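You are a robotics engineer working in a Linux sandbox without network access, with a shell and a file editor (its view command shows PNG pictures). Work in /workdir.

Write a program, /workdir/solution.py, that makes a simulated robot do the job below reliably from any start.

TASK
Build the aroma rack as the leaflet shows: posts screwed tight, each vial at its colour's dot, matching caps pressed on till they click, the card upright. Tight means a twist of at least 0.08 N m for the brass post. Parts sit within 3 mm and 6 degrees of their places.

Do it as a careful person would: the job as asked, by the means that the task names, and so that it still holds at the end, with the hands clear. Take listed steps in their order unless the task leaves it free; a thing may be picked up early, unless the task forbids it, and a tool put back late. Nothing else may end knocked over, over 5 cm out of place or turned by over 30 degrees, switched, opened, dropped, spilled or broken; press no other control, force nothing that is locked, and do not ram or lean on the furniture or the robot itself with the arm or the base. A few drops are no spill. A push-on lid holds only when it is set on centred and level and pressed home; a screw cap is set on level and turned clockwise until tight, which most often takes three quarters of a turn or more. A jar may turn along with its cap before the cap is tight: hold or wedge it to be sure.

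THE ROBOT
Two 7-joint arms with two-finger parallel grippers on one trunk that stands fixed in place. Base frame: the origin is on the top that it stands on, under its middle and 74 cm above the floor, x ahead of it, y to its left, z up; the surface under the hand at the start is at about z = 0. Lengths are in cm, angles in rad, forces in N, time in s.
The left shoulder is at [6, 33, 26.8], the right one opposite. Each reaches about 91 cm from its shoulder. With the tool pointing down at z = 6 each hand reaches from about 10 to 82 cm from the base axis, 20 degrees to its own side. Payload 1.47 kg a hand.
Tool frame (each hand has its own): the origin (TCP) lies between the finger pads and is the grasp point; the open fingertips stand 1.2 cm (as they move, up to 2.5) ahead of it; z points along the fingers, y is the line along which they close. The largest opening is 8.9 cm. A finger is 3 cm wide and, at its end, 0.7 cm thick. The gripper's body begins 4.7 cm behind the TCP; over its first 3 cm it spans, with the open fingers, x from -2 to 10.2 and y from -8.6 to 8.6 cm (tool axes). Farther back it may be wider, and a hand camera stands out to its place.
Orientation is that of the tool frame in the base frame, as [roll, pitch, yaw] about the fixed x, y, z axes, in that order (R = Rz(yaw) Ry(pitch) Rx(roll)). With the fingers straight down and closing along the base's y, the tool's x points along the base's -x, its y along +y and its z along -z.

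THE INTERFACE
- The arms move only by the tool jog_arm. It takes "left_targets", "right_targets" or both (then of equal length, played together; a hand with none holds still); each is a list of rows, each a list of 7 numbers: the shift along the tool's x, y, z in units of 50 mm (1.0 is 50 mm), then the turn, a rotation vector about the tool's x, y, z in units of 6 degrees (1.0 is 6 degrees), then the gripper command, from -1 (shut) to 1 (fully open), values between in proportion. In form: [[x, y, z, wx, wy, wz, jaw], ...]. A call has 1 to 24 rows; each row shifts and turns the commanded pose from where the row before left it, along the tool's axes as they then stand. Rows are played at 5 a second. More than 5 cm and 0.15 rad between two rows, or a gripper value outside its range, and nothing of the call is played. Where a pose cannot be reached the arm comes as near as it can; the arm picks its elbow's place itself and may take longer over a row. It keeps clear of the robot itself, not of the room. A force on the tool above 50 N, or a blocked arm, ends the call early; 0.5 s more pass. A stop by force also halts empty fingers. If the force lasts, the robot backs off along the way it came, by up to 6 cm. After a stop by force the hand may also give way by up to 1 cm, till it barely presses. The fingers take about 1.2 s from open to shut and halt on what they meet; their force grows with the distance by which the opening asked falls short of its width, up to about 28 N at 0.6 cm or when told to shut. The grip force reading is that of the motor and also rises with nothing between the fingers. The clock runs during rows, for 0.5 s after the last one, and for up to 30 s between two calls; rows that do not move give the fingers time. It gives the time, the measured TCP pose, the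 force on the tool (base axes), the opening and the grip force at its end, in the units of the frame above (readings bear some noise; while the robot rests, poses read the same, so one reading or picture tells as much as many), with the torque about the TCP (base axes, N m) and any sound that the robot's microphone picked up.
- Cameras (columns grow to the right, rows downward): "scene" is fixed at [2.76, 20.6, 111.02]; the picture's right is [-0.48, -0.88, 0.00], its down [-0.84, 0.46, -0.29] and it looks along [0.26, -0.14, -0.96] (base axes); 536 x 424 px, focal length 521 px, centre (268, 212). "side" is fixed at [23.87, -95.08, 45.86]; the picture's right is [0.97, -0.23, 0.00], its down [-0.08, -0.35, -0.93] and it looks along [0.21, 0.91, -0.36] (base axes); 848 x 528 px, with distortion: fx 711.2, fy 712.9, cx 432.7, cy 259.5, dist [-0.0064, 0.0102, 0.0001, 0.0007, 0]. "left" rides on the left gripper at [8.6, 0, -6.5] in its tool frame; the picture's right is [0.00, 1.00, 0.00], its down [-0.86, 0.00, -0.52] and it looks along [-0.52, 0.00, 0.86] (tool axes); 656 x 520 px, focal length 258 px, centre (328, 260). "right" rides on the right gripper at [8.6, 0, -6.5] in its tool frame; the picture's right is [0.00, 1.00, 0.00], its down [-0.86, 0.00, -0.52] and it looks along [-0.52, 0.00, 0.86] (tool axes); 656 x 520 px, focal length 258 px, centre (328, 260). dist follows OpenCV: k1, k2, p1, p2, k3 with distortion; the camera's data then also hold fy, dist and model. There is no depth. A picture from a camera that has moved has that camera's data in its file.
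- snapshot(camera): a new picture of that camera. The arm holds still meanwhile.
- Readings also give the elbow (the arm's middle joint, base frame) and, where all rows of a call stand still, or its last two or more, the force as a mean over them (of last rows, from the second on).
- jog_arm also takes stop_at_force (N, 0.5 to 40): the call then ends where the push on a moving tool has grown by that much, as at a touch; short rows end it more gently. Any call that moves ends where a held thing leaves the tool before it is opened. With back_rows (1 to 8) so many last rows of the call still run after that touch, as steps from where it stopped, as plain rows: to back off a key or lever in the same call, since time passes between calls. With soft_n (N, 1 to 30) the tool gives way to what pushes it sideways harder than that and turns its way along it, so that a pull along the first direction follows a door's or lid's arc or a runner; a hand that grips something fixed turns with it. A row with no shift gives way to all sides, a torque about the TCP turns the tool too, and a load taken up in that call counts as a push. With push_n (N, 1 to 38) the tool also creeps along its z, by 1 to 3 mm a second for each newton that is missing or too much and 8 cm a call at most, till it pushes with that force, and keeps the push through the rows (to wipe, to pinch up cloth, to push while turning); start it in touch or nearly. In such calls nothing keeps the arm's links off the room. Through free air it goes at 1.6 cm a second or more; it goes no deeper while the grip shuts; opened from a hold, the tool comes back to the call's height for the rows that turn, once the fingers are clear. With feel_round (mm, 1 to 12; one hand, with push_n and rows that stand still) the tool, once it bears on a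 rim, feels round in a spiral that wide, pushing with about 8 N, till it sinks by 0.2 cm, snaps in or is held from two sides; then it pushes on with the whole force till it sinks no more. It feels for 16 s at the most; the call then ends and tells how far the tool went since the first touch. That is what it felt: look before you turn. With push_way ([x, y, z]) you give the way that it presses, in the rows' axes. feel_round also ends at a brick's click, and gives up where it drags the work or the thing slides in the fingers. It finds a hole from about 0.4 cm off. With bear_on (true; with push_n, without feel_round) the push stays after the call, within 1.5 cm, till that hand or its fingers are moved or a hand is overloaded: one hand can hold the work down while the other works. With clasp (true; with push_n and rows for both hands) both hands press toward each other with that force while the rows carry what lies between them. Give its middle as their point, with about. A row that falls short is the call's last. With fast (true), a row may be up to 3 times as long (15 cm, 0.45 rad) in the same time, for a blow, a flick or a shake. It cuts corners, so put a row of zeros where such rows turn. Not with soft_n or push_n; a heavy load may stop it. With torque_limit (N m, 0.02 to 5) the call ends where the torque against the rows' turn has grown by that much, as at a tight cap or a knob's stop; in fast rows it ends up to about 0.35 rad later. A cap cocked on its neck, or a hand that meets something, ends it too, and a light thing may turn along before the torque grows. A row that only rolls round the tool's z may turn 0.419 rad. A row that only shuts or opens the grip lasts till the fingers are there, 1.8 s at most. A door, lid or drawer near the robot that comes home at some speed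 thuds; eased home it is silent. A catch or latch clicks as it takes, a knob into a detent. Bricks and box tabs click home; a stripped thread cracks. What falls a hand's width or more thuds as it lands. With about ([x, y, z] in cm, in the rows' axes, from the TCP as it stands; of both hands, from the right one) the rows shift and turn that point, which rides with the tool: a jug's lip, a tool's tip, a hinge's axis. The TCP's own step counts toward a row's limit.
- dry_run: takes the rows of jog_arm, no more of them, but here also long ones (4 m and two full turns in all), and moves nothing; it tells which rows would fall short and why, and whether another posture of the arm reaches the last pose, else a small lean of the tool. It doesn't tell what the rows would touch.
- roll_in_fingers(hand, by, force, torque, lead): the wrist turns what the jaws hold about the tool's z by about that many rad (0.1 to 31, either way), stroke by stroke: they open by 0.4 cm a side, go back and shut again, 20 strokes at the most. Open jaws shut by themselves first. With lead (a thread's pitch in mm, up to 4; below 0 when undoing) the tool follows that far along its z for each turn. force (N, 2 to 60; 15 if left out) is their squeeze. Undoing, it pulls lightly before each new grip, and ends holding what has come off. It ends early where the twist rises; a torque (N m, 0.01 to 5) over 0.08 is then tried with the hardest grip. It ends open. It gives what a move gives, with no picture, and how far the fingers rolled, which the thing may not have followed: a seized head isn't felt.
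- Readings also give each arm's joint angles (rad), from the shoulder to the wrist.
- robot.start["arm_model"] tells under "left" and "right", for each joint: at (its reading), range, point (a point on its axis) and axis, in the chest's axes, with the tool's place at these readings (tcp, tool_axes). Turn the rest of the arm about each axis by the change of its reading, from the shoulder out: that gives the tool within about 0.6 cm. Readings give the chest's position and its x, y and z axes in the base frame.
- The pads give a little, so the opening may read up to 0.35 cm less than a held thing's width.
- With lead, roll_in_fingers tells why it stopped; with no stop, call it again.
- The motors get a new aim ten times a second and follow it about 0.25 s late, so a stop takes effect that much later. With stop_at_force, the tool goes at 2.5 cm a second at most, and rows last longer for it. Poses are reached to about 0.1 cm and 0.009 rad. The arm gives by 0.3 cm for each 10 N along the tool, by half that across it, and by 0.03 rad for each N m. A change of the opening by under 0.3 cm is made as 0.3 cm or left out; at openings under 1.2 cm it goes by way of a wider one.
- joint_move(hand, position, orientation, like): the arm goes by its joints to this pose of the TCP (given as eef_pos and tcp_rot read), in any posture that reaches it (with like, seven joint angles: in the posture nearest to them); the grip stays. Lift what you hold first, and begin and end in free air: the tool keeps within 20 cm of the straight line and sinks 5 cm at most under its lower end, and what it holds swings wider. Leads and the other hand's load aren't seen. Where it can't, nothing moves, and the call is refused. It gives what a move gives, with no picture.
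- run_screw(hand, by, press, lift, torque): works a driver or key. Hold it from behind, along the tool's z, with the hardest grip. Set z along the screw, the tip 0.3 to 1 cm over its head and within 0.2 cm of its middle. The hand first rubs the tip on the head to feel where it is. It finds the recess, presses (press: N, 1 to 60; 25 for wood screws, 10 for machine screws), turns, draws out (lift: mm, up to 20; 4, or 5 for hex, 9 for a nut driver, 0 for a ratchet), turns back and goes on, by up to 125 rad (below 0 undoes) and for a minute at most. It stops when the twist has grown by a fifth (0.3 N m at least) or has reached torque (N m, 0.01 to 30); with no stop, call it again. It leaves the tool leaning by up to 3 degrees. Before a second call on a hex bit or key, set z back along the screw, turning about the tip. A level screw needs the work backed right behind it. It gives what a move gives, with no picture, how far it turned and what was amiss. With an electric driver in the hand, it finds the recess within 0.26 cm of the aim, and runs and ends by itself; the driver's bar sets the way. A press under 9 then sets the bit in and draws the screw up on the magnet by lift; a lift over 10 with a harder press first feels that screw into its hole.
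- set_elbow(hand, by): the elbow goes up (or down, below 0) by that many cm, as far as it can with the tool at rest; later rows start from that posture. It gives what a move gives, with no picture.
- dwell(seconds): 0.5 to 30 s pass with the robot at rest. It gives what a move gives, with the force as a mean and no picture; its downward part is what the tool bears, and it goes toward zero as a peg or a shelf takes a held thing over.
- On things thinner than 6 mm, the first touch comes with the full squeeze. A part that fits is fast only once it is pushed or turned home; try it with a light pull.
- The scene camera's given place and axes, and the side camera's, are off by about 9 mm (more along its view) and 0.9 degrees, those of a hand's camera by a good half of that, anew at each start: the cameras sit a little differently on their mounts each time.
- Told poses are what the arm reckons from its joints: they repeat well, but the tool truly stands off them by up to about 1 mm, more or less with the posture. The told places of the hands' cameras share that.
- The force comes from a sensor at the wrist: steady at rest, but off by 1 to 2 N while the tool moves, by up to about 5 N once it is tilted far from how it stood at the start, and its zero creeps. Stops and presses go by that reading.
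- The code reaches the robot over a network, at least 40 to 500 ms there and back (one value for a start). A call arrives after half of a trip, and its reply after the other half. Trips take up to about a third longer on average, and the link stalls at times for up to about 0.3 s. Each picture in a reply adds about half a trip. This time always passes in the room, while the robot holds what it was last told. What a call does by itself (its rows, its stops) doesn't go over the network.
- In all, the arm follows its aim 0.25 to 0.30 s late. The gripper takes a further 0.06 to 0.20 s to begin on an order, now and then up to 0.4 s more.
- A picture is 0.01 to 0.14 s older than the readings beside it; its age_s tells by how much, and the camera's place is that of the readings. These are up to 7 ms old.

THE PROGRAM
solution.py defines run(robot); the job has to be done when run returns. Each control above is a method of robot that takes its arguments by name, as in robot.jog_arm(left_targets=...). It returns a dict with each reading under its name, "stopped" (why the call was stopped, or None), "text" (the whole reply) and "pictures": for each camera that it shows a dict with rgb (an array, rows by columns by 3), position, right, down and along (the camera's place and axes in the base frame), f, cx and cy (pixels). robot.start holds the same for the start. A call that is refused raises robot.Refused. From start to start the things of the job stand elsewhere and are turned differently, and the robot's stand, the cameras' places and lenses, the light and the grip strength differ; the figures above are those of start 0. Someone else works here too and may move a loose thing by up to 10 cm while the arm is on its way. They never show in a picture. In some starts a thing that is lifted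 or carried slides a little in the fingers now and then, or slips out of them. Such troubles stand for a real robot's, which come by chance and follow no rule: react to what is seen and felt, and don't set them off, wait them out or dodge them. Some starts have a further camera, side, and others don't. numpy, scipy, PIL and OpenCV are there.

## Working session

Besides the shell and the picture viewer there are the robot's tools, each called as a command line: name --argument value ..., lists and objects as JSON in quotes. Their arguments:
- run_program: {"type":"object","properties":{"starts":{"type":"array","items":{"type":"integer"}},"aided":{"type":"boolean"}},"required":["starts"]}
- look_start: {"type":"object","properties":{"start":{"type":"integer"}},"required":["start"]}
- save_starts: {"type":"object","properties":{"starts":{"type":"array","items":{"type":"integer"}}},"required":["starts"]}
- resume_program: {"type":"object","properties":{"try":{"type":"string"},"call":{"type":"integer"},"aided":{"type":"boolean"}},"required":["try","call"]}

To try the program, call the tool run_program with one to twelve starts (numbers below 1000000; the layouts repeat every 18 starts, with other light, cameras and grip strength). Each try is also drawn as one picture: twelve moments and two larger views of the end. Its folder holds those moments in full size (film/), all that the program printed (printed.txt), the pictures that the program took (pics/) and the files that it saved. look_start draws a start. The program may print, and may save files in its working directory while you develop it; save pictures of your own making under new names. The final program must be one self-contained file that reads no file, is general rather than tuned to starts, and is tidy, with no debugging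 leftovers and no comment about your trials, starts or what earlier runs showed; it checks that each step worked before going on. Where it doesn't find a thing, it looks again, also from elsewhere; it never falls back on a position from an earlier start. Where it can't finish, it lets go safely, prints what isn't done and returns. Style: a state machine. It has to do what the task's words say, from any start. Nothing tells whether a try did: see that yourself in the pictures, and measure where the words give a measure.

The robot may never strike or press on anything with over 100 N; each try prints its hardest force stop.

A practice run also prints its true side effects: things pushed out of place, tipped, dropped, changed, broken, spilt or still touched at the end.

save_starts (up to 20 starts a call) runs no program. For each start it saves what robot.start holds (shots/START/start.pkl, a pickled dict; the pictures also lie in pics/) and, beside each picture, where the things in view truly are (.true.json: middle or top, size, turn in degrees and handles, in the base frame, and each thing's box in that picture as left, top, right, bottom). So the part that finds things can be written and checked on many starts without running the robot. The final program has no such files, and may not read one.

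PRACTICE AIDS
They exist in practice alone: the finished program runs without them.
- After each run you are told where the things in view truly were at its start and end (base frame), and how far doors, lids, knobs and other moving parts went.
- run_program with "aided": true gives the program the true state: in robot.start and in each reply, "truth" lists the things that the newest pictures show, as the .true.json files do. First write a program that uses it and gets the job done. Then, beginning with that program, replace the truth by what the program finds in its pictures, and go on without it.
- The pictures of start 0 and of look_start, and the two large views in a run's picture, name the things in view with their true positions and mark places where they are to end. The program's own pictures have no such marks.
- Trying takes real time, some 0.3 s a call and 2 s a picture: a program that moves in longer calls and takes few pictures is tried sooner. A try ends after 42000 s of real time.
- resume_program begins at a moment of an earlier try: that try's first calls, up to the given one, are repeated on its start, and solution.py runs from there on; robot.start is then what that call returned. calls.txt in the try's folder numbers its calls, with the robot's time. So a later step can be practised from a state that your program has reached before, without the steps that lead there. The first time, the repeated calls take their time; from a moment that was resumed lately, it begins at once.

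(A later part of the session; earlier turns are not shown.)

run_program --starts '[378,379,380,383,384,386,388,390,391,392]' --aided true

```text
start 378: the program ran to its end; ended at 1651 s after 1019 calls; force stops 0; side effects: none; picture: runs/029_start378/film.png
truly, at the start (base frame, cm): aroma rack base middle [22.7, 6.3, 2.6], turned 86.0 degrees; holed rail middle [43.6, 14.7, 1.4], turned 56.0 degrees; cherry vial middle [32.0, 32.9, 5.8], turned -91.0 degrees; lemon vial middle [29.2, 39.9, 5.8], turned -91.0 degrees; mint vial middle [39.0, 32.7, 5.8], turned -91.0 degrees; violet vial middle [22.2, 40.1, 5.8], turned -91.0 degrees; pepper vial middle [36.2, 39.8, 5.8], turned -91.0 degrees; key card middle [43.0, -20.3, 5.4], turned -91.0 degrees; brass post middle [19.1, 32.6, 1.7], turned 119.0 degrees; brass post middle [23.6, -17.0, 3.7], turned -91.0 degrees; red vial cap middle [26.2, -29.2, 1.8], turned 84.0 degrees; yellow vial cap middle [31.0, -19.2, 1.8], turned 133.0 degrees; green vial cap middle [35.4, -26.7, 1.8], turned -6.0 degrees; purple vial cap middle [40.0, -14.9, 1.8], turned 88.0 degrees; black vial cap middle [23.0, -22.4, 1.8], turned 154.0 degrees; beige work board middle [34.1, 7.8, 1.6], turned -91.0 degrees
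truly, at the end (base frame, cm): aroma rack base middle [22.6, 8.6, 2.6], turned 88.0 degrees; holed rail middle [22.3, 4.6, 7.8], turned 88.0 degrees; cherry vial middle [22.0, -4.2, 7.0], turned -79.0 degrees; lemon vial middle [22.0, 0.2, 7.0], turned -124.0 degrees; mint vial middle [22.2, 4.6, 7.0], turned 176.0 degrees; violet vial middle [22.3, 9.1, 7.0], turned -108.0 degrees; pepper vial middle [22.5, 13.4, 7.0], turned -48.0 degrees; key card middle [22.7, 22.9, 7.6], turned 88.0 degrees; brass post middle [22.6, 17.2, 5.9], turned 3.0 degrees; red vial cap middle [22.0, -4.2, 11.6], turned 81.0 degrees; yellow vial cap middle [22.0, 0.2, 11.6], turned 147.0 degrees; green vial cap middle [22.2, 4.6, 11.6], turned 52.0 degrees; purple vial cap middle [22.3, 9.1, 11.6], turned -124.0 degrees; black vial cap middle [22.5, 13.4, 11.6], turned 59.0 degrees
The aroma rack is built.

start 379: the program ran to its end; ended at 1198 s after 582 calls; force stops 0; side effects: none; picture: runs/029_start379/film.png
truly, at the start (base frame, cm): aroma rack base middle [15.1, 0.4, 2.6], turned 98.0 degrees; holed rail middle [44.7, 11.6, 1.4], turned -44.0 degrees; cherry vial middle [27.1, 26.3, 5.8], turned -91.0 degrees; lemon vial middle [24.2, 33.4, 5.8], turned -91.0 degrees; mint vial middle [34.1, 26.3, 5.8], turned -91.0 degrees; violet vial middle [17.2, 33.4, 5.8], turned -91.0 degrees; pepper vial middle [31.2, 33.3, 5.8], turned -91.0 degrees; key card middle [38.5, -26.8, 5.4], turned -91.0 degrees; brass post middle [9.7, 24.0, 0.8], turned 116.0 degrees; brass post middle [9.0, -21.3, 0.8], turned -86.0 degrees; red vial cap middle [22.9, -32.0, 1.8], turned 49.0 degrees; yellow vial cap middle [26.6, -23.7, 1.8], turned -91.0 degrees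; green vial cap middle [30.5, -30.7, 1.8], turned -91.0 degrees; purple vial cap middle [33.1, -23.7, 1.8], turned -91.0 degrees; black vial cap middle [17.5, -35.0, 1.8], turned 111.0 degrees; beige work board middle [29.3, 1.3, 1.6], turned -91.0 degrees
truly, at the end (base frame, cm): aroma rack base middle [28.4, 1.3, 2.6], turned 99.0 degrees; holed rail middle [28.8, -2.8, 7.8], turned 100.0 degrees; cherry vial middle [30.3, -11.4, 7.0], turned -125.0 degrees; lemon vial middle [29.6, -7.1, 7.0], turned -21.0 degrees; mint vial middle [28.8, -2.8, 7.0], turned -107.0 degrees; violet vial middle [28.0, 1.5, 7.0], turned -172.0 degrees; pepper vial middle [27.3, 5.9, 7.0], turned 114.0 degrees; key card middle [25.8, 15.3, 7.6], turned 99.0 degrees; brass post middle [26.7, 9.7, 5.9], turned -86.0 degrees; red vial cap middle [30.3, -11.4, 11.6], turned 44.0 degrees; yellow vial cap middle [29.6, -7.1, 11.6], turned 39.0 degrees; green vial cap middle [28.8, -2.8, 11.6], turned 39.0 degrees; purple vial cap middle [28.0, 1.5, 11.6], turned 8.0 degrees; black vial cap middle [27.3, 5.9, 11.6], turned 60.0 degrees
The aroma rack is built.

start 380: the program ran to its end; ended at 1036 s after 543 calls; force stops 0; side effects: none; picture: runs/029_start380/film.png
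truly, at the start (base frame, cm): aroma rack base middle [20.4, 2.2, 2.6], turned -90.0 degrees; holed rail middle [42.2, -9.0, 1.4], turned 178.0 degrees; cherry vial middle [28.2, 27.2, 5.8], turned -90.0 degrees; lemon vial middle [25.2, 34.2, 5.8], turned -90.0 degrees; mint vial middle [35.2, 27.2, 5.8], turned -90.0 degrees; violet vial middle [18.2, 34.2, 5.8], turned -90.0 degrees; pepper vial middle [32.2, 34.2, 5.8], turned -90.0 degrees; key card middle [40.2, -25.8, 5.4], turned -90.0 degrees; brass post middle [12.4, 23.0, 0.8], turned -87.0 degrees; brass post middle [16.3, -24.1, 1.7], turned -144.0 degrees; red vial cap middle [25.2, -29.8, 1.8], turned -90.0 degrees; yellow vial cap middle [27.6, -24.3, 1.8], turned 103.0 degrees; green vial cap middle [37.0, -27.5, 1.8], turned -33.0 degrees; purple vial cap middle [34.7, -22.8, 1.8], turned -90.0 degrees; black vial cap middle [23.3, -34.0, 1.8], turned 88.0 degrees; beige work board middle [30.7, 2.2, 1.6], turned -90.0 degrees
truly, at the end (base frame, cm): aroma rack base middle [20.3, 1.9, 2.6], turned -90.0 degrees; holed rail middle [20.7, 6.0, 7.8], turned -90.0 degrees; cherry vial middle [20.6, 14.7, 7.0], turned 134.0 degrees; lemon vial middle [20.6, 10.3, 7.0], turned -105.0 degrees; mint vial middle [20.6, 6.0, 7.0], turned -180.0 degrees; violet vial middle [20.6, 1.6, 7.0], turned -32.0 degrees; pepper vial middle [20.5, -2.8, 7.0], turned -151.0 degrees; key card middle [20.5, -12.3, 7.6], turned -90.0 degrees; brass post middle [20.6, -6.7, 5.9], turned 37.0 degrees; brass post middle [20.7, 18.5, 5.9], turned 169.0 degrees; red vial cap middle [20.6, 14.7, 11.6], turned 60.0 degrees; yellow vial cap middle [20.6, 10.3, 11.6], turned -152.0 degrees; green vial cap middle [20.6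, 6.0, 11.6], turned 86.0 degrees; purple vial cap middle [20.6, 1.6, 11.6], turned -121.0 degrees; black vial cap middle [20.5, -2.8, 11.6], turned -148.0 degrees
The aroma rack is built.

start 383: the program ran to its end; ended at 1094 s after 562 calls; force stops 0; side effects: none; picture: runs/029_start383/film.png
truly, at the start (base frame, cm): aroma rack base middle [20.4, -7.8, 2.6], turned -90.0 degrees; holed rail middle [41.1, 2.6, 1.4], turned 139.0 degrees; cherry vial middle [28.2, 17.2, 5.8], turned -90.0 degrees; lemon vial middle [25.2, 24.2, 5.8], turned -90.0 degrees; mint vial middle [35.2, 17.2, 5.8], turned -90.0 degrees; violet vial middle [18.2, 24.2, 5.8], turned -90.0 degrees; pepper vial middle [32.2, 24.2, 5.8], turned -90.0 degrees; key card middle [40.2, -35.8, 5.4], turned -90.0 degrees; brass post middle [10.9, 14.3, 0.8], turned 102.0 degrees; brass post middle [21.2, -35.9, 1.7], turned -32.0 degrees; red vial cap middle [25.3, -44.1, 1.8], turned -147.0 degrees; yellow vial cap middle [27.4, -34.1, 1.8], turned 101.0 degrees; green vial cap middle [36.4, -39.8, 1.8], turned -91.0 degrees; purple vial cap middle [36.5, -34.6, 1.8], turned 64.0 degrees; black vial cap middle [18.2, -39.8, 1.8], turned -90.0 degrees; aroma rack leaflet middle [58.2, -42.3, 13.3], turned -89.0 degrees
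truly, at the end (base frame, cm): aroma rack base middle [20.3, -7.8, 2.6], turned -90.0 degrees; holed rail middle [20.7, -3.8, 7.8], turned 90.0 degrees; cherry vial middle [20.5, 4.9, 7.0], turned 91.0 degrees; lemon vial middle [20.6, 0.5, 7.0], turned 134.0 degrees; mint vial middle [20.6, -3.8, 7.0], turned 166.0 degrees; violet vial middle [20.7, -8.3, 7.0], turned 121.0 degrees; pepper vial middle [20.7, -12.7, 7.0], turned 60.0 degrees; key card middle [20.7, -22.1, 7.6], turned -90.0 degrees; brass post middle [20.7, -16.4, 5.9], turned 163.0 degrees; brass post middle [20.6, 8.8, 5.9], turned -137.0 degrees; red vial cap middle [20.5, 4.9, 11.6], turned 168.0 degrees; yellow vial cap middle [20.6, 0.5, 11.6], turned -154.0 degrees; green vial cap middle [20.6, -3.8, 11.6], turned 30.0 degrees; purple vial cap middle [20.7, -8.3, 11.6], turned -176.0 degrees; black vial cap middle [20.7, -12.7, 11.6], turned 0.0 degrees
The aroma rack is built.

start 384: the program ran to its end; ended at 1113 s after 597 calls; force stops 0; side effects: none; picture: runs/029_start384/film.png
truly, at the start (base frame, cm): aroma rack base middle [12.0, -1.0, 2.4], turned -92.0 degrees; holed rail middle [45.8, -5.1, 1.3], turned -160.0 degrees; cherry vial middle [26.8, 18.1, 5.8], turned -89.0 degrees; lemon vial middle [23.6, 25.1, 5.8], turned -89.0 degrees; mint vial middle [33.8, 18.2, 5.8], turned -89.0 degrees; violet vial middle [16.6, 25.0, 5.8], turned -89.0 degrees; pepper vial middle [30.6, 25.2, 5.8], turned -89.0 degrees; key card middle [39.7, -34.7, 5.4], turned -89.0 degrees; brass post middle [19.3, 18.0, 3.7], turned -89.0 degrees; brass post middle [22.6, -33.9, 1.7], turned 136.0 degrees; red vial cap middle [25.2, -43.6, 1.8], turned -53.0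 degrees; yellow vial cap middle [26.1, -25.9, 1.8], turned 0.0 degrees; green vial cap middle [33.6, -41.7, 1.8], turned 127.0 degrees; purple vial cap middle [34.1, -31.8, 1.8], turned -89.0 degrees; black vial cap middle [-5.0, -32.4, 0.9], turned -50.0 degrees; aroma rack leaflet middle [57.7, -46.8, 13.3], turned -90.0 degrees
truly, at the end (base frame, cm): aroma rack base middle [25.7, -4.7, 2.6], turned -109.0 degrees; holed rail middle [27.4, -1.0, 7.8], turned -109.0 degrees; cherry vial middle [30.2, 7.3, 7.0], turned 178.0 degrees; lemon vial middle [28.8, 3.1, 7.0], turned 163.0 degrees; mint vial middle [27.3, -1.0, 7.0], turned -108.0 degrees; violet vial middle [25.9, -5.2, 7.0], turned 26.0 degrees; pepper vial middle [24.4, -9.3, 7.0], turned -63.0 degrees; key card middle [21.2, -18.4, 7.6], turned -109.0 degrees; brass post middle [23.1, -13.0, 5.9], turned -30.0 degrees; brass post middle [31.5, 10.8, 5.9], turned -128.0 degrees; red vial cap middle [30.2, 7.3, 11.6], turned -178.0 degrees; yellow vial cap middle [28.8, 3.1, 11.6], turned -41.0 degrees; green vial cap middle [27.3, -1.0, 11.6], turned -27.0 degrees; purple vial cap middle [25.9, -5.2, 11.6], turned -78.0 degrees; black vial cap middle [24.4, -9.3, 11.6], turned -137.0 degrees
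The aroma rack is built.

start 386: the program ran to its end; ended at 1283 s after 612 calls; force stops 0; side effects: none; picture: runs/029_start386/film.png
truly, at the start (base frame, cm): aroma rack base middle [15.5, 3.7, 2.6], turned 104.0 degrees; holed rail middle [32.9, -4.9, 1.4], turned -77.0 degrees; cherry vial middle [28.2, 27.2, 5.8], turned -90.0 degrees; lemon vial middle [25.2, 34.2, 5.8], turned -90.0 degrees; mint vial middle [35.2, 27.2, 5.8], turned -90.0 degrees; violet vial middle [18.2, 34.2, 5.8], turned -90.0 degrees; pepper vial middle [32.2, 34.2, 5.8], turned -90.0 degrees; key card middle [40.2, -25.8, 5.4], turned -90.0 degrees; brass post middle [18.0, 28.5, 1.7], turned 113.0 degrees; brass post middle [9.6, -23.5, 0.8], turned 3.0 degrees; red vial cap middle [23.1, -33.2, 1.8], turned 175.0 degrees; yellow vial cap middle [26.9, -26.3, 1.8], turned 48.0 degrees; green vial cap middle [32.2, -29.8, 1.8], turned -90.0 degrees; purple vial cap middle [34.7, -22.8, 1.8], turned -90.0 degrees; black vial cap middle [17.2, -28.6, 1.8], turned 1.0 degrees; beige work board middle [30.7, 2.2, 1.6], turned -90.0 degrees
truly, at the end (base frame, cm): aroma rack base middle [19.7, 2.5, 2.6], turned 90.0 degrees; holed rail middle [19.4, -1.6, 7.8], turned -90.0 degrees; cherry vial middle [19.3, -10.3, 7.0], turned -122.0 degrees; lemon vial middle [19.4, -5.9, 7.0], turned -60.0 degrees; mint vial middle [19.4, -1.5, 7.0], turned -124.0 degrees; violet vial middle [19.4, 2.8, 7.0], turned -166.0 degrees; pepper vial middle [19.5, 7.3, 7.0], turned 44.0 degrees; key card middle [19.5, 16.8, 7.6], turned 90.0 degrees; brass post middle [19.2, -14.1, 5.9], turned 25.0 degrees; brass post middle [19.4, 11.1, 5.9], turned 26.0 degrees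; red vial cap middle [19.3, -10.3, 11.6], turned -142.0 degrees; yellow vial cap middle [19.4, -5.9, 11.6], turned -44.0 degrees; green vial cap middle [19.4, -1.5, 11.6], turned -20.0 degrees; purple vial cap middle [19.4, 2.8, 11.6], turned 136.0 degrees; black vial cap middle [19.5, 7.3, 11.6], turned -133.0 degrees
The aroma rack is built.

start 388: the program ran to its end; ended at 1158 s after 608 calls; force stops 0; side effects: none; picture: runs/029_start388/film.png
truly, at the start (base frame, cm): aroma rack base middle [20.4, 2.2, 2.6], turned -90.0 degrees; holed rail middle [43.8, 3.5, 1.4], turned -128.0 degrees; cherry vial middle [28.2, 27.2, 5.8], turned -90.0 degrees; lemon vial middle [25.2, 34.2, 5.8], turned -90.0 degrees; mint vial middle [35.2, 27.2, 5.8], turned -90.0 degrees; violet vial middle [18.2, 34.2, 5.8], turned -90.0 degrees; pepper vial middle [32.2, 34.2, 5.8], turned -90.0 degrees; key card middle [40.2, -25.8, 5.4], turned -90.0 degrees; brass post middle [19.9, 23.8, 1.7], turned 144.0 degrees; brass post middle [18.0, -25.4, 1.7], turned -98.0 degrees; red vial cap middle [22.9, -31.4, 1.8], turned 132.0 degrees; yellow vial cap middle [28.0, -20.2, 1.8], turned -29.0 degrees; green vial cap middle [34.8, -31.8, 1.8], turned 132.0 degrees; purple vial cap middle [30.5, -25.2, 1.8], turned 90.0 degrees; black vial cap middle [18.2, -29.8, 1.8], turned -90.0 degrees; beige work board middle [30.7, 2.2, 1.6], turned -90.0 degrees
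truly, at the end (base frame, cm): aroma rack base middle [26.7, 2.5, 2.6], turned -110.0 degrees; holed rail middle [28.5, 6.2, 7.8], turned -110.0 degrees; cherry vial middle [31.5, 14.5, 7.0], turned -50.0 degrees; lemon vial middle [29.9, 10.4, 7.0], turned 174.0 degrees; mint vial middle [28.4, 6.1, 7.0], turned -125.0 degrees; violet vial middle [26.9, 2.1, 7.0], turned 0.0 degrees; pepper vial middle [25.4, -2.1, 7.0], turned -123.0 degrees; key card middle [22.1, -11.0, 7.6], turned -110.0 degrees; brass post middle [24.1, -5.6, 5.9], turned -123.0 degrees; brass post middle [32.8, 18.0, 5.9], turned 61.0 degrees; red vial cap middle [31.5, 14.5, 11.6], turned -23.0 degrees; yellow vial cap middle [29.9, 10.4, 11.6], turned -12.0 degrees; green vial cap middle [28.4, 6.1, 11.6], turned 37.0 degrees; purple vial cap middle [26.9, 2.1, 11.6], turned -36.0 degrees; black vial cap middle [25.4, -2.1, 11.6], turned 119.0 degrees
The aroma rack is built.

start 390: the program ran to its end; ended at 1471 s after 656 calls; force stops 0; side effects: none; picture: runs/029_start390/film.png
truly, at the start (base frame, cm): aroma rack base middle [19.5, -6.9, 2.6], turned -90.0 degrees; holed rail middle [38.2, -13.7, 1.4], turned 110.0 degrees; cherry vial middle [27.3, 18.1, 5.8], turned -90.0 degrees; lemon vial middle [24.3, 25.1, 5.8], turned -90.0 degrees; mint vial middle [34.3, 18.2, 5.8], turned -90.0 degrees; violet vial middle [17.3, 25.1, 5.8], turned -90.0 degrees; pepper vial middle [31.3, 25.1, 5.8], turned -90.0 degrees; key card middle [39.4, -34.8, 5.4], turned -90.0 degrees; brass post middle [9.8, 13.9, 0.8], turned 61.0 degrees; brass post middle [19.2, -35.0, 1.7], turned -34.0 degrees; red vial cap middle [24.8, -41.5, 1.8], turned -176.0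 degrees; yellow vial cap middle [27.1, -23.0, 1.8], turned -81.0 degrees; green vial cap middle [34.7, -40.1, 1.8], turned -2.0 degrees; purple vial cap middle [34.8, -34.5, 1.8], turned 9.0 degrees; black vial cap middle [17.4, -38.9, 1.8], turned -90.0 degrees; beige work board middle [29.8, -6.9, 1.6], turned -90.0 degrees
truly, at the end (base frame, cm): aroma rack base middle [19.5, -6.7, 2.6], turned -90.0 degrees; holed rail middle [19.9, -2.7, 7.8], turned 90.0 degrees; cherry vial middle [19.8, 6.1, 7.0], turned 119.0 degrees; lemon vial middle [19.9, 1.6, 7.0], turned 107.0 degrees; mint vial middle [19.9, -2.8, 7.0], turned -150.0 degrees; violet vial middle [19.9, -7.1, 7.0], turned 0.0 degrees; pepper vial middle [19.8, -11.5, 7.0], turned 48.0 degrees; key card middle [19.9, -21.1, 7.6], turned -90.0 degrees; brass post middle [19.8, -15.3, 5.9], turned -98.0 degrees; brass post middle [19.8, 9.9, 5.9], turned 7.0 degrees; red vial cap middle [19.8, 6.1, 11.6], turned 11.0 degrees; yellow vial cap middle [19.9, 1.6, 11.6], turned -111.0 degrees; green vial cap middle [19.9, -2.8, 11.6], turned -132.0 degrees; purple vial cap middle [19.9, -7.1, 11.6], turned 129.0 degrees; black vial cap middle [19.8, -11.5, 11.6], turned 15.0 degrees
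The aroma rack is built.

start 391: the program ran to its end; ended at 1306 s after 597 calls; force stops 0; side effects: none; picture: runs/029_start391/film.png
truly, at the start (base frame, cm): aroma rack base middle [14.0, 0.3, 1.7], turned 91.0 degrees; holed rail middle [39.0, -8.5, 1.4], turned -69.0 degrees; cherry vial middle [33.2, 22.2, 5.8], turned -90.0 degrees; lemon vial middle [30.2, 29.2, 5.8], turned -90.0 degrees; mint vial middle [40.2, 22.2, 5.8], turned -90.0 degrees; violet vial middle [23.2, 29.2, 5.8], turned -90.0 degrees; pepper vial middle [37.2, 29.2, 5.8], turned -90.0 degrees; key card middle [45.2, -30.8, 5.4], turned -90.0 degrees; brass post middle [28.6, 24.2, 1.7], turned 166.0 degrees; brass post middle [23.6, -24.7, 1.7], turned -113.0 degrees; red vial cap middle [30.2, -34.8, 1.8], turned -90.0 degrees; yellow vial cap middle [34.9, -31.6, 1.8], turned 142.0 degrees; green vial cap middle [37.4, -40.3, 1.8], turned -45.0 degrees; purple vial cap middle [39.7, -27.8, 1.8], turned -90.0 degrees; black vial cap middle [25.0, -38.3, 1.8], turned -156.0 degrees; beige work board middle [35.7, -2.8, 1.6], turned -90.0 degrees
truly, at the end (base frame, cm): aroma rack base middle [25.8, -0.5, 2.6], turned 90.0 degrees; holed rail middle [25.6, -4.4, 7.8], turned -90.0 degrees; cherry vial middle [25.7, -13.3, 7.0], turned -14.0 degrees; lemon vial middle [25.6, -8.9, 7.0], turned 0.0 degrees; mint vial middle [25.6, -4.5, 7.0], turned -105.0 degrees; violet vial middle [25.6, -0.1, 7.0], turned -103.0 degrees; pepper vial middle [25.5, 4.3, 7.0], turned -135.0 degrees; key card middle [25.4, 13.9, 7.6], turned 90.0 degrees; brass post middle [25.7, -17.1, 5.9], turned 80.0 degrees; brass post middle [25.5, 8.1, 5.9], turned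 -43.0 degrees; red vial cap middle [25.7, -13.3, 11.6], turned 2.0 degrees; yellow vial cap middle [25.6, -8.9, 11.6], turned 7.0 degrees; green vial cap middle [25.6, -4.5, 11.6], turned 91.0 degrees; purple vial cap middle [25.6, -0.1, 11.6], turned -180.0 degrees; black vial cap middle [25.5, 4.3, 11.6], turned 115.0 degrees
The aroma rack is built.

start 392: the program ran to its end; ended at 1380 s after 650 calls; force stops 0; side effects: none; picture: runs/029_start392/film.png
truly, at the start (base frame, cm): aroma rack base middle [19.3, 1.1, 2.6], turned -90.0 degrees; holed rail middle [34.1, 0.0, 1.4], turned 75.0 degrees; cherry vial middle [27.0, 26.1, 5.8], turned -90.0 degrees; lemon vial middle [24.0, 33.1, 5.8], turned -90.0 degrees; mint vial middle [34.0, 26.1, 5.8], turned -90.0 degrees; violet vial middle [17.0, 33.1, 5.8], turned -90.0 degrees; pepper vial middle [31.0, 33.1, 5.8], turned -90.0 degrees; key card middle [39.2, -26.9, 5.4], turned -90.0 degrees; brass post middle [11.3, 23.4, 1.1], turned -180.0 degrees; brass post middle [16.9, -23.2, 1.7], turned 51.0 degrees; red vial cap middle [22.2, -34.0, 1.8], turned 1.0 degrees; yellow vial cap middle [26.7, -21.5, 1.8], turned 62.0 degrees; green vial cap middle [35.6, -34.4, 1.8], turned -47.0 degrees; purple vial cap middle [35.0, -24.2, 1.8], turned -173.0 degrees; black vial cap middle [18.5, -29.2, 1.8], turned 46.0 degrees; aroma rack leaflet middle [57.4, -36.4, 13.3], turned -89.0 degrees
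truly, at the end (base frame, cm): aroma rack base middle [19.4, 0.9, 2.6], turned -90.0 degrees; holed rail middle [19.7, 4.9, 7.8], turned 90.0 degrees; cherry vial middle [19.7, 13.6, 7.0], turned 77.0 degrees; lemon vial middle [19.8, 9.2, 7.0], turned -149.0 degrees; mint vial middle [19.8, 4.8, 7.0], turned -144.0 degrees; violet vial middle [19.7, 0.5, 7.0], turned -3.0 degrees; pepper vial middle [19.7, -3.9, 7.0], turned 75.0 degrees; key card middle [19.7, -13.4, 7.6], turned -90.0 degrees; brass post middle [19.7, -7.7, 5.9], turned -88.0 degrees; brass post middle [19.6, 17.5, 5.9], turned -51.0 degrees; red vial cap middle [19.7, 13.6, 11.6], turned 76.0 degrees; yellow vial cap middle [19.8, 9.2, 11.6], turned 138.0 degrees; green vial cap middle [19.8, 4.8, 11.6], turned 65.0 degrees; purple vial cap middle [19.7, 0.5, 11.6], turned 156.0 degrees; black vial cap middle [19.7, -3.9, 11.6], turned -58.0 degrees
The aroma rack is built.
```

```bash
cd /workdir; cat dev/log.sh; for d in runs/029_*; do echo "== $d"; grep -E "TROUBLE|doubt|REFUSED|visit|touched|REVISIT|PUSH|detect|no view" $d/log.txt | cut -c1-230 | head -40; done
```

```text
#!/bin/bash
# log.sh RUN [pattern to drop]
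cat /workdir/runs/$1*/printed.txt /workdir/runs/$1*/log.txt 2>/dev/null | grep -a '^\[' | sed -e 's/ | err/ E/; s/np.float64//g; s/\(left\|right\) joints allow a turn about the tool.s z of: [^]]*]//; s/  */ /g; s/\[ /[/g; s/the commanded pose .*//' | cut -c1-210
== runs/029_start378
[260 593s p75] TROUBLE insert the rail does not go down to its place 
[324 674s p92] TROUBLE insert the rail does not go down to its place 
[385 745s p109] TROUBLE insert the rail does not go down to its place 
[448 824s p126] TROUBLE insert the rail does not go down to its place 
[509 899s p143] TROUBLE insert the rail does not go down to its place 
[572 976s p160] TROUBLE insert the rail does not go down to its place 
[635 1055s p177] TROUBLE insert the rail does not go down to its place 
[662 1096s p185] TROUBLE insert the base is not at its place 
== runs/029_start379
[45 76s p14] no view ['left'] [10.31 -0.59 12.12] 
[51 85s p16] no view ['left'] [ 8.9  -6.18 10.95] 
[57 95s p17] no view ['right'] [ 9.06  0.52 10.95] 
[60 100s p18] no view ['right'] [10.2  -5.14 12.12] 
[137 243s p40] REFUSED left from [ 0.92  0.17 -0.    2.25 -0.6   0.87 -1.02] like [ 1.27  0.77  0.    1.57 -0.94  1.58  2.45] at [39.57 -8.38 10.3 ] other [ 1.56  0.19 -1.64  0.69 -0.02  1.71  0.01] 1.56 
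[228 493s p63] REFUSED left from [ 0.91  0.22  0.04  2.19 -0.59  0.9  -1.01] like [ 1.32  1.24 -0.77  0.94  0.08  2.13  2.42] at [39.86  1.   10.3 ] other [ 1.6   0.19 -1.67  0.7  -0.03  1.7   0.01] 1.61 
== runs/029_start380
[182 380s p53] REFUSED right from [ 2.02  0.17 -0.82  1.98  0.46  0.68  2.46] like [ 0.64  1.22  0.    0.77  0.67  2.08 -2.46] at [37.04 10.19  9.5 ] other [ 1.54  0.19 -1.62  0.68 -0.02  1.71  0.01] 1.58 
[474 935s p134] TROUBLE take the black cap has left its place 
[482 945s p136] detect black cap 0.75 [ 32.66 -33.58   0.9 ] | err [0.07 0.12 0.02] tilt 0 est 0.4
== runs/029_start383
[102 177s p30] REFUSED left from [ 1.28  0.63 -0.02  1.23  0.38  1.03  2.13] like [ 0.64  1.03  0.    1.12  0.82  1.81 -2.4 ] at [ 36.87 -13.28   9.5 ] other [ 1.61  0.19 -1.67  0.7  -0.03  1.7   0.01] 1.61 
== runs/029_start384
[54 78s p17] no view ['left'] [ 5.06  0.34 12.36] 
[68 96s p20] no view ['right'] [ 6.92  0.17 13.53] 
[75 103s p22] detect black cap 0.16 [17.59 54.09  0.  ] | err [22.59 86.49  0.03] tilt 0 est 0.0
[82 129s p24] detect black cap 0.84 [ -4.99 -32.4   -0.01] | err [0.01 0.   0.02] tilt 0 est 0.3
[170 371s p48] TROUBLE take the right hand was stopped: stopped in row 7 (right hand): the held thing left the tool; the commanded pose is now the measured one 
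[170 371s p48] TROUBLE put_back the post 2 has slipped out of the fingers 
[176 378s p50] detect post 2 0.77 [19.46 17.73  3.  ] | err [ 0.04 -0.03  0.06] tilt 110 est 107.5
[456 900s p130] TROUBLE take the purple cap has left its place 
[465 914s p132] detect purple cap 0.88 [ 30.11 -27.83   0.91] | err [ 0.01 -0.03  0.04] tilt 0 est 0.2
== runs/029_start386
[45 79s p14] no view ['left'] [11.75  1.54 12.8 ] 
[66 112s p20] no view ['right'] [11.73 -2.56 12.8 ] 
[141 252s p42] REFUSED left from [ 0.71 -0.22  0.05  2.72 -0.67  0.75 -1.08] like [ 1.43  1.02 -0.79  1.42  0.    1.88  2.41] at [39.35  8.01 10.3 ] other [ 1.58  0.19 -1.66  0.69 -0.02  1.7   0.01] 1.56 
[181 419s p52] visit the left arm has no free way 
[239 526s p67] TROUBLE take the left arm has no free way 
[469 1044s p134] TROUBLE take the green cap has left its place 
[478 1058s p136] detect green cap 0.91 [ 23.07 -32.16   0.9 ] | err [-0.12 -0.06  0.02] tilt 0 est 0.6
== runs/029_start388
[233 481s p67] REFUSED left from [0.98 0.2  0.01 2.15 0.53 0.47 2.12] like [ 0.62  0.55 -0.    1.78  1.14  1.39 -2.32] at [ 36.28 -14.21  16.13] other [ 1.52  0.19 -1.61  0.67 -0.01  1.72  0.  ] 1.57 
[438 904s p127] TROUBLE take the yellow cap has left its place 
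[446 914s p129] detect yellow cap 0.81 [ 25.36 -27.03   0.91] | err [-0.03 -0.03  0.03] tilt 0 est 0.6
== runs/029_start390
[98 197s p30] REFUSED right from [ 0.1  -0.99  0.    2.88 -0.1   1.49 -0.4 ] like [ 0.9   0.24 -0.04  2.81 -0.22 -0.78  0.04] at [32.71  5.16 10.68] other [ 1.57  0.19 -1.64  0.69 -0.03  1.71  0.01] 1.59 
[155 399s p45] TROUBLE set_down the right arm was stopped: stopped (right hand): the held thing left the tool; the commanded pose is now the measured one 
[155 399s p45] TROUBLE put_back the post 2 has slipped out of the fingers 
[161 409s p47] detect post 2 0.80 [41.55 15.84  1.71] | err [ 0.05 -0.02  0.06] tilt 90 est 89.1
[378 954s p112] TROUBLE take the right hand was stopped: stopped in row 4 (right hand): the held thing left the tool; the commanded pose is now the measured one 
[378 954s p112] TROUBLE put_back the red cap has slipped out of the fingers 
[386 968s p114] detect red cap 0.90 [ 24.8  -41.54   0.89] | err [ 0.   -0.04  0.02] tilt 0 est 0.4
[454 1098s p131] TROUBLE take the right hand was stopped: stopped in row 7 (right hand): the held thing left the tool; the commanded pose is now the measured one 
[454 1098s p131] TROUBLE put_back the green cap has slipped out of the fingers 
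[460 1108s p133] detect green cap 0.87 [ 32.01 -43.95   2.78] | err [ 0.01 -0.05  0.05] tilt 180 est 179.8
== runs/029_start391
[45 81s p14] no view ['left'] [ 9.5  -1.19 12.22] 
[51 90s p16] no view ['left'] [ 7.93 -6.74 11.05] 
[57 101s p17] no view ['right'] [ 8.11 -0.37 11.05] 
[264 705s p76] TROUBLE take the left hand was stopped: stopped in row 6 (left hand): the held thing left the tool; the commanded pose is now the measured one 
[264 705s p76] TROUBLE put_back the rail has slipped out of the fingers 
[306 782s p89] TROUBLE insert the left arm was stopped: stopped (left hand): the held thing left the tool; the commanded pose is now the measured one 
[306 782s p89] TROUBLE put_back the red vial has slipped out of the fingers 
[312 790s p91] detect red vial 0.80 [33.35  0.38  0.9 ] | err [ 0.04  0.05 -0.05] tilt 0 est 0.3
[426 1006s p128] TROUBLE take the red cap has left its place 
[434 1019s p130] detect red cap 0.91 [ 23.53 -32.5    0.92] | err [ 0.03 -0.    0.04] tilt 0 est 0.5
== runs/029_start392
[79 134s p24] detect yellow vial 0.55 [23.79 32.98  0.96] | err [-0.14 -0.11  0.  ] tilt 0 est 0.8
[79 134s p24] detect purple vial 0.51 [16.69 33.12  0.85] | err [-0.18 -0.03 -0.11] tilt 0 est 1.6
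[283 733s p81] TROUBLE take the right hand was stopped: stopped in row 7 (right hand): the held thing left the tool; the commanded pose is now the measured one 
[283 733s p81] TROUBLE put_back the rail has slipped out of the fingers 
```

```bash
cd /workdir; dev/log.sh 029_start378 | awk -F'[][ ]' '$2>=60 && $2<=335' | cut -c1-200 | head -90; echo ...; dev/log.sh 029_start378 | awk -F'[][ ]' '$2>=636 && $2<=720' | cut -c1-200 | head -50
```

```text
[80 123s p24] calibrated 0.81 12 [0.03 0.04 0.27 -0.33 0.15 -0.12] [-0.45 0.24 -0.9 0.37 -0.06 -0.15] E [-0.01 0.02 -0.52] tilt 0 est 0.1
[87 154s p26] confirm post 1 0.79 [-0. -0. 0.] E [-0.04 -0.03 0.03] tilt 90 est 89.2
[87 154s p26] PLAN post 1 [[0.71 0.71 0. ] [32.26 15.87 1.69]] right 1.98 1.20 0.50 11.62 
[90 160s p27] confirm post 1 0.83 [0.01 -0.01 0.01] E [-0.02 -0.04 0.03] tilt 90 est 89.5
[93 167s p28] confirm post 1 0.77 [-0.02 0.01 0.02] E [-0.04 -0.03 0.05] tilt 90 est 89.5
[95 170s p28] grip 1.56 28.40 [0.3 -0.11 -0.43] 
[96 170s p29] in hand 0.70 [0.02 -0.03 -0.01] [-0. -0.05 -0.07] 1.56 E [-0.09 -0.06 0.06] tilt 90 est 89.6 true in hand [1.99 0.02 1.76]
[99 174s p30] in hand 0.76 [-0. 0. -0.01] [0. -0.07 0.01] 1.56 E [-0.01 -0.08 0.07] tilt 90 est 89.9 true in hand [1.94 -0.02 1.75]
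[102 177s p31] in hand 0.78 [-0. 0. -0.] [0. -0.08 0.01] 1.56 E [-0.02 -0.11 0.13] tilt 91 est 90.7 true in hand [1.97 -0.04 1.83]
[104 182s p31] lowered ((0.0), (0.0)) [-0.04 -0.01 0.05] [-0.2 -0.8 -0.2] 
[107 185s p32] confirm post 1 0.84 [-0.1 -0.05 0.02] E [-0.03 -0.03 -0.01] tilt 90 est 90.4
[107 185s p32] PLAN base [[-0. 0. 1. ] [23.06 8.06 0.9 ]] left 1.53 0.00 0.28 6.00 
[112 194s p33] confirm base 0.83 [-0.04 0.02 0. ] E [-0.01 0.03 -0.52] tilt 0 est 0.1
[115 200s p34] confirm base 0.78 [0. 0. 0.01] E [-0.01 0.03 -0.51] tilt 0 est 0.1
[116 202s p34] grip 7.80 28.00 [0.43 0.53 0.45] 
[117 202s p35] in hand 0.71 [-0.02 0.03 -0. ] [0.14 -0.03 0.02] 7.80 E [0.01 -0.03 -0.52] tilt 0 est 0.1 true in hand [0.95 0.05 0.38]
[120 205s p36] in hand 0.74 [0. 0. -0.02] [-0.02 -0.03 0.01] 7.80 E [-0.01 -0.01 -0.56] tilt 0 est 0.2 true in hand [0.96 0.04 0.34]
[123 207s p37] in hand 0.74 [0. 0. -0.] [-0.02 -0.03 0.01] 7.80 E [0.01 0.03 -0.5 ] tilt 0 est 0.2 true in hand [1.01 0.03 0.39]
[125 212s p37] lowered ((0.0), (0.0)) [-0.05 0.05 0.1 ] [-0.4 0. -4.4] 
[128 215s p38] confirm base 0.78 [-0.1 0.06 0.01] E [-0.04 0.03 -0.59] tilt 0 est 0.0
[134 223s p40] confirm post 1 0.71 [-0. -0. -0.] E [-0.02 0.06 0.07] tilt 90 est 90.3
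[134 223s p40] PLAN post 1 [[-0. 0. 1. ] [34.2 17.86 0.9 ]] right 0.73 0.00 0.29 6.00 
[139 233s p41] confirm post 1 0.85 [0.02 -0.04 -0.01] E [0.01 0.01 0.06] tilt 90 est 90.3
[142 238s p42] confirm post 1 0.76 [0.03 -0.01 0.02] E [0.02 0.01 0.08] tilt 90 est 90.2
[143 240s p42] grip 1.56 27.60 [0.4 0.14 -0.57] 
[144 240s p43] in hand 0.60 [0.02 -0.04 -0.01] [0.02 0.03 -0.01] 1.56 E [-0.01 -0.05 0.09] tilt 90 est 90.2 true in hand [0.44 0.03 2.33]
[147 243s p44] in hand 0.65 [0. -0. 0.01] [0. -0.01 -0.01] 1.56 E [-0.06 -0.09 0.08] tilt 90 est 90.2 true in hand [0.52 -0.04 2.3 ]
[150 250s p45] in hand 0.70 [0.01 -0. 0. ] [0. 0.08 -0. ] 1.56 E [0.01 -0.06 0.05] tilt 0 est 0.3 true in hand [0.48 0.02 2.39]
[152 254s p45] lowered ((0.0), (0.0)) [0. -0.01 0. ] [1.6 2. -0.6] 
[155 258s p46] confirm post 1 0.68 [-0.09 -0.03 -0. ] E [0.01 -0.07 0. ] tilt 0 est 0.0
[155 258s p46] PLAN post 1 seat left 0.54 0.00 0.27 6.00 
[160 267s p47] confirm post 1 0.77 [-0.15 0.08 -0. ] E [-0.13 0.02 0. ] tilt 0 est 0.1
[163 272s p48] confirm post 1 0.72 [-0.03 -0.02 0. ] E [-0.16 -0. 0. ] tilt 0 est 0.1
[164 274s p48] grip 1.56 28.70 [-0.02 0.12 -0.03] 
[165 274s p49] in hand 0.74 [-0.01 -0.04 -0. ] [0.05 0.02 0. ] 1.56 E [-0.21 -0.01 -0.04] tilt 0 est 0.2 true in hand [0.16 -0.01 1.42]
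[168 277s p50] in hand 0.78 [0. -0. -0.01] [0. 0.03 0. ] 1.56 E [-0.2 0.03 -0.06] tilt 0 est 0.2 true in hand [0.16 -0.03 1.38]
[171 282s p51] in hand 0.77 [0. 0. -0.02] [-0. 0.05 0. ] 1.56 E [-0.06 -0.16 -0.03] tilt 0 est 0.1 true in hand [0.15 -0.03 1.37]
[171 282s p51] confirm base 0.81 [0.1 0.1 0. ] E [-0.01 0.05 -0.57] tilt 0 est 0.0
[173 284s p52] in hand 0.76 [0. -0. -0.] [0.01 0.05 0. ] 1.56 E [-0.07 -0.13 0. ] tilt 0 est 0.1 true in hand [0.12 -0.03 1.43]
[173 284s p52] confirm base 0.79 [-0. -0.01 0. ] E [-0.02 0.04 -0.57] tilt 0 est 0.0
[175 288s p52] lowered ((0.0), (0.0)) [0.01 0.01 0.39] [0.1 0.2 0.4] 
[176 351s p52] roll fingers rolled: 20.001 | strokes: 7 [0. 0.2 -0.27] 
[177 386s p52] roll fingers rolled: 5.009 | strokes: 4 | stopped: the twist at the wrist rose to the torque asked for [-0.01 0.25 -0.39] 
[181 392s p53] confirm base 0.79 [-0.01 0.25 0. ] E [-0.02 -0. -0.57] tilt 0 est 0.0
[181 392s p53] verify 0.81 [-0.01 -0.02 0.1 ] E [-0.04 -0. 0.14] tilt 0 est 0.1
[181 392s p53] PLAN post 2 seat left 0.99 0.00 0.28 10.63 
[184 400s p54] confirm post 2 0.72 [0.04 0.06 0. ] E [0.01 0.04 0.01] tilt 0 est 0.5
[187 408s p55] confirm post 2 0.69 [0.07 -0.04 0. ] E [0.08 -0. 0.02] tilt 0 est 0.5
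[189 412s p55] grip 1.56 27.90 [0.27 0.08 0.05] 
[190 412s p56] in hand 0.53 [-0.02 0.02 -0. ] [0.03 0.04 -0. ] 1.56 E [0.08 0.01 -0.01] tilt 0 est 0.5 true in hand [0.11 -0.05 1.35]
[193 415s p57] in hand 0.63 [0. -0. -0.01] [0.01 0.05 0. ] 1.56 E [0.06 -0.03 -0.03] tilt 0 est 0.4 true in hand [0.08 0.01 1.36]
[196 419s p58] in hand 0.48 [0. 0. -0.02] [0. 0.08 0. ] 1.56 E [-0.07 0.16 0.03] tilt 0 est 0.3 true in hand [0.14 -0.06 1.35]
[196 419s p58] confirm base 0.84 [-0.01 -0.07 0. ] E [-0.01 -0. -0.56] tilt 0 est 0.0
[198 422s p59] in hand 0.60 [0. 0. -0.] [0. 0.07 0. ] 1.56 E [-0.05 0.14 -0.02] tilt 1 est 0.3 true in hand [0.12 -0.01 1.3 ]
[198 422s p59] confirm base 0.83 [0. -0.01 0. ] E [-0.01 -0.01 -0.56] tilt 0 est 0.0
[200 425s p59] lowered ((0.0), (0.0)) [0.05 0.01 0.81] [0. 0.9 0.2] 
[201 429s p59] coax ['push_n', 'soft_n'] 0.34 [0.9 0.8 7.1] 
[202 491s p59] roll fingers rolled: 18.326 | strokes: 7 [-0.01 0.04 -0.28] 
[203 526s p59] roll fingers rolled: 5.585 | strokes: 4 | stopped: the twist at the wrist rose to the torque asked for [0.06 0.15 -0.31] 
[207 533s p60] confirm base 0.84 [-0.05 0.36 0. ] E [-0.06 -0.05 -0.56] tilt 0 est 0.0
[207 533s p60] verify 0.67 [-0.01 0.02 0.11] E [-0.01 -0.03 0.14] tilt 0 est 0.1
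[207 533s p60] PLAN rail seat left 0.54 0.00 0.27 6.00 
[210 537s p61] confirm rail 0.78 [0.02 0.06 0. ] E [-0.02 -0.01 -0.03] tilt 0 est 0.0
[213 542s p62] confirm rail 0.73 [0.01 0.02 0.01] E [-0.01 0. -0.01] tilt 0 est 0.0
[215 545s p62] grip 4.02 26.80 [-0.06 0.43 0.42] 
[216 545s p63] in hand 0.64 [-0.01 -0.03 -0. ] [0.02 -0.22 0.03] 4.02 E [0.02 0.01 -0.03] tilt 0 est 0.3 true in hand [0. 0.01 2.04]
[219 548s p64] in hand 0.64 [0. -0. -0.05] [0.01 0.11 -0.02] 4.02 E [0.04 0.04 0.06] tilt 0 est 0.3 true in hand [0.06 0.03 2.09]
[222 552s p65] in hand 0.70 [0. -0. -0.] [0.01 0.06 -0.01] 4.02 E [-0.06 0.06 0.05] tilt 0 est 0.2 true in hand [0.04 -0.04 2.08]
[224 555s p66] in hand 0.68 [0. -0. -0.01] [0.01 0.05 -0. ] 4.02 E [0.01 0.11 0.04] tilt 0 est 0.2 true in hand [0.11 0.03 2.04]
[224 555s p66] confirm base 0.40 [-0.16 -0.01 0. ] E [-0.21 -0.06 -0.56] tilt 0 est 0.0
[226 558s p66] lowered ((0.0), (0.0)) [0.02 -0.06 1.41] [-0.1 0.3 -0.3] 
[227 558s p67] in hand 0.67 [-0. -0. -0.] [0.01 -0.24 0.01] 4.02 E [0.03 0.03 0.08] tilt 0 est 0.3 true in hand [-0.01 0.07 2.1 ]
[230 561s p67] lowered ((0.1), (0.0)) [-0.02 0.04 1.35] [0.1 0.5 -0.2] 
[231 561s p68] in hand 0.67 [-0. -0. -0.01] [0.01 -0.25 -0.01] 4.02 E [0.02 0.14 0.11] tilt 1 est 0.6 true in hand [0.1 0.03 2.14]
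[234 566s p68] lowered ((-0.1), (0.0)) [0. -0. 0.76] [0.2 0.5 1.9] 
[235 566s p69] in hand 0.63 [-0.05 0. 0.02] [-0. -3.46 0.01] 4.02 E [-0.05 0.07 0.03] tilt 3 est 3.5 true in hand [0.04 -0.05 2.04]
[238 570s p69] lowered ((0.0), (0.1)) [0.03 0.04 1.26] [0.1 0.7 -0.7] 
[239 570s p70] in hand 0.61 [-0. -0. -0.05] [0.02 -0.35 -0.1 ] 4.02 E [-0.06 0.09 0.06] tilt 0 est 0.2 true in hand [0.06 -0.03 1.96]
[242 574s p70] lowered ((0.0), (-0.1)) [-0.01 0.01 1.38] [-0.2 0.1 1.2] 
[243 574s p71] in hand 0.62 [-0. -0. -0.] [0.01 -0.25 -0.03] 4.02 E [-0. 0.15 0.07] tilt 0 est 0.2 true in hand [0.12 0.02 2.05]
[246 578s p71] lowered ((0.2), (0.0)) [0.04 -0.01 1.46] [0.1 0.1 -0.4] 
[247 578s p72] in hand 0.62 [-0. -0. 0.] [0. -0.13 -0. ] 4.02 E [-0.05 0.12 0.05] tilt 1 est 0.4 true in hand [0.1 -0.01 2.02]
[250 583s p72] lowered ((-0.2), (0.0)) [-0.02 -0.07 0.77] [0.4 0.1 0.3] 
[251 583s p73] in hand 0.67 [0.02 -0. -0.04] [0.01 -2.89 -0.02] 4.02 E [-0.01 0.06 0.06] tilt 3 est 3.1 true in hand [0.05 0.02 2.03]
[254 588s p73] lowered ((0.0), (0.2)) [0.05 0.08 1.29] [1.1 0.6 -0.6] 
[255 588s p74] in hand 0.75 [0.04 -0. -0.04] [0.02 -1.49 -0.07] 4.02 E [-0.05 0.05 0.13] tilt 2 est 1.3 true in hand [0.12 -0.01 2.02]
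[258 592s p74] lowered ((0.0), (-0.2)) [-0.11 -0.04 1.27] [0.6 0.7 0.2] 
[259 592s p75] in hand 0.75 [0. -0. -0.] [0. -0.06 -0.02] 4.02 E [0. -0.03 0.14] tilt 1 est 0.2 true in hand [0.04 0.03 2.04]
[260 593s p75] TROUBLE insert the rail does not go down to its place 
[264 598s p76] in hand 0.66 [0. 0. -0.] [-0. -0.02 0. ] 4.02 E [0.05 0.03 0.17] tilt 9 est 8.9 true in hand [0.13 0. 2.07]
...
[639 1060s p178] in hand 0.62 [-0. 0. 0.01] [-0.02 -0.17 0.09] 4.02 E [-0. -0.03 0.15] tilt 8 est 7.5 true in hand [-0.01 -0.06 2.16]
[641 1065s p178] lowered ((0.0), (0.0)) [0.03 -0.05 0.12] [-0.3 0.4 1. ] 
[644 1068s p179] confirm rail 0.85 [0.06 -0.07 0. ] E [0.02 -0. 0.04] tilt 0 est 0.0
[644 1068s p179] PLAN rail seat right 2.56 0.30 0.27 6.00 
[649 1078s p180] confirm rail 0.87 [0. -0.03 0. ] E [0.02 -0.04 0.04] tilt 0 est 0.0
[652 1085s p181] confirm rail 0.83 [0. -0. -0.] E [0.03 -0.04 0.04] tilt 0 est 0.0
[653 1087s p181] grip 4.02 27.50 [0.26 -0.2 -0.21] 
[654 1087s p182] in hand 0.76 [0.01 -0.04 0. ] [-0.01 0. 0.01] 4.02 E [-0.01 -0.05 0.02] tilt 0 est 0.1 true in hand [-2.17 -0.02 2.17]
[657 1090s p183] in hand 0.66 [0. -0. 0.01] [0. 0.06 0.01] 4.02 E [-0.01 -0.09 0.11] tilt 0 est 0.2 true in hand [-2.12 -0.03 2.25]
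[660 1093s p184] in hand 0.73 [-0. 0. -0.] [-0.01 -0.08 0.06] 4.02 E [0.01 -0.13 0.07] tilt 0 est 0.1 true in hand [-2.11 -0.01 2.2 ]
[662 1096s p185] in hand 0.74 [-0. 0. -0.] [-0.01 -0.05 0.02] 4.02 E [0.01 -0.03 0.12] tilt 0 est 0.1 true in hand [-2.2 -0.01 2.23]
[662 1096s p185] confirm base 0.14 [0.01 -0.07 0. ] E [-0.7 -0.04 -0.56] tilt 0 est 0.0
[662 1096s p185] TROUBLE insert the base is not at its place 
[666 1101s p186] in hand 0.66 [0. 0. 0.] [0.01 0.07 -0.05] 4.02 E [-0.07 -0.03 0.07] tilt 0 est 0.2 true in hand [-2.17 0.03 2.24]
[668 1107s p186] lowered ((0.0), (0.0)) [0.06 0.05 -0.02] [0.1 -0.2 -0.1] 
[671 1110s p187] confirm rail 0.86 [0.09 0.04 -0. ] E [0.02 -0. 0.04] tilt 0 est 0.0
[677 1119s p189] confirm base 0.34 [0.21 -0.07 0. ] E [-0.5 -0.04 -0.56] tilt 0 est 0.0
[677 1119s p189] PLAN rail seat right 3.09 0.30 0.27 6.00 
[680 1124s p190] confirm rail 0.87 [0.02 -0.02 0. ] E [-0.01 -0.01 0.03] tilt 0 est 0.0
[683 1130s p191] confirm rail 0.82 [-0. -0. 0.] E [-0.01 -0.01 0.04] tilt 0 est 0.0
[684 1132s p191] grip 4.02 27.70 [0.35 -0.17 -0.15] 
[685 1132s p192] in hand 0.75 [0.04 -0.04 0. ] [-0.02 0.03 -0. ] 4.02 E [-0.05 -0.03 0.02] tilt 0 est 0.0 true in hand [-2.19 0.03 2.12]
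[688 1135s p193] in hand 0.67 [0. -0. -0.01] [0. 0.1 -0. ] 4.02 E [-0.04 -0.11 0.05] tilt 0 est 0.1 true in hand [-2.11 -0.02 2.12]
[691 1138s p194] in hand 0.73 [-0. 0. 0.] [-0.01 -0.08 0.07] 4.02 E [-0.03 -0.13 0.05] tilt 0 est 0.2 true in hand [-2.11 0.03 2.12]
[693 1141s p195] in hand 0.74 [-0. 0. -0.] [-0.01 -0.04 0.02] 4.02 E [0.05 -0.07 0.11] tilt 0 est 0.2 true in hand [-2.16 -0.05 2.2 ]
[693 1141s p195] confirm base 0.35 [-0.19 0.01 0. ] E [-0.24 -0. -0.53] tilt 0 est 0.3
[695 1144s p195] lowered ((0.0), (0.0)) [0.05 0.04 0.61] [0.3 0.2 1. ] 
[696 1144s p196] in hand 0.78 [-0.03 -0. -0.12] [-0.01 -2.65 0.05] 4.02 E [-0.01 -0.12 0.06] tilt 3 est 3.1 true in hand [-2.12 -0.01 2.03]
[699 1149s p196] lowered ((0.1), (0.0)) [0.04 -0.04 1.11] [0.8 -0.1 -0.4] 
[700 1149s p197] in hand 0.77 [0. 0. -0.] [-0. -0.03 0.01] 4.02 E [0.01 -0.05 0.02] tilt 0 est 0.6 true in hand [-2.16 -0.01 1.99]
[703 1154s p197] lowered ((-0.1), (0.0)) [0.02 0.02 0.02] [2.7 -0.1 -0.2] 
[706 1157s p198] confirm base 0.77 [0.09 0.02 -0. ] E [-0.05 0.01 -0.53] tilt 0 est 0.3
[706 1157s p198] verify 0.91 [-0.06 -0.06 0.04] E [-0.01 -0.04 0.06] tilt 0 est 0.2
[706 1157s p198] PLAN red vial seat left 0.59 0.00 0.32 12.41 
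[711 1166s p199] confirm red vial 0.68 [-0.05 0.08 -0. ] E [-0.01 -0.05 0.02] tilt 0 est 0.2
[714 1174s p200] confirm red vial 0.65 [-0.01 0.03 -0. ] E [-0.01 -0.02 0.02] tilt 0 est 0.3
[716 1177s p200] grip 2.38 27.60 [0.28 0.35 0.37] 
[717 1177s p201] in hand 0.63 [-0.01 -0.04 -0. ] [-0.04 -0.08 -0. ] 2.38 E [-0.04 0.02 0.02] tilt 0 est 0.4 true in hand [-0. 0.02 4.7 ]
[720 1181s p202] in hand 0.60 [-0. 0. 0.01] [-0. -0.03 -0. ] 2.38 E [-0.07 0.05 0.09] tilt 0 est 0.5 true in hand [0.04 0.06 4.76]
```

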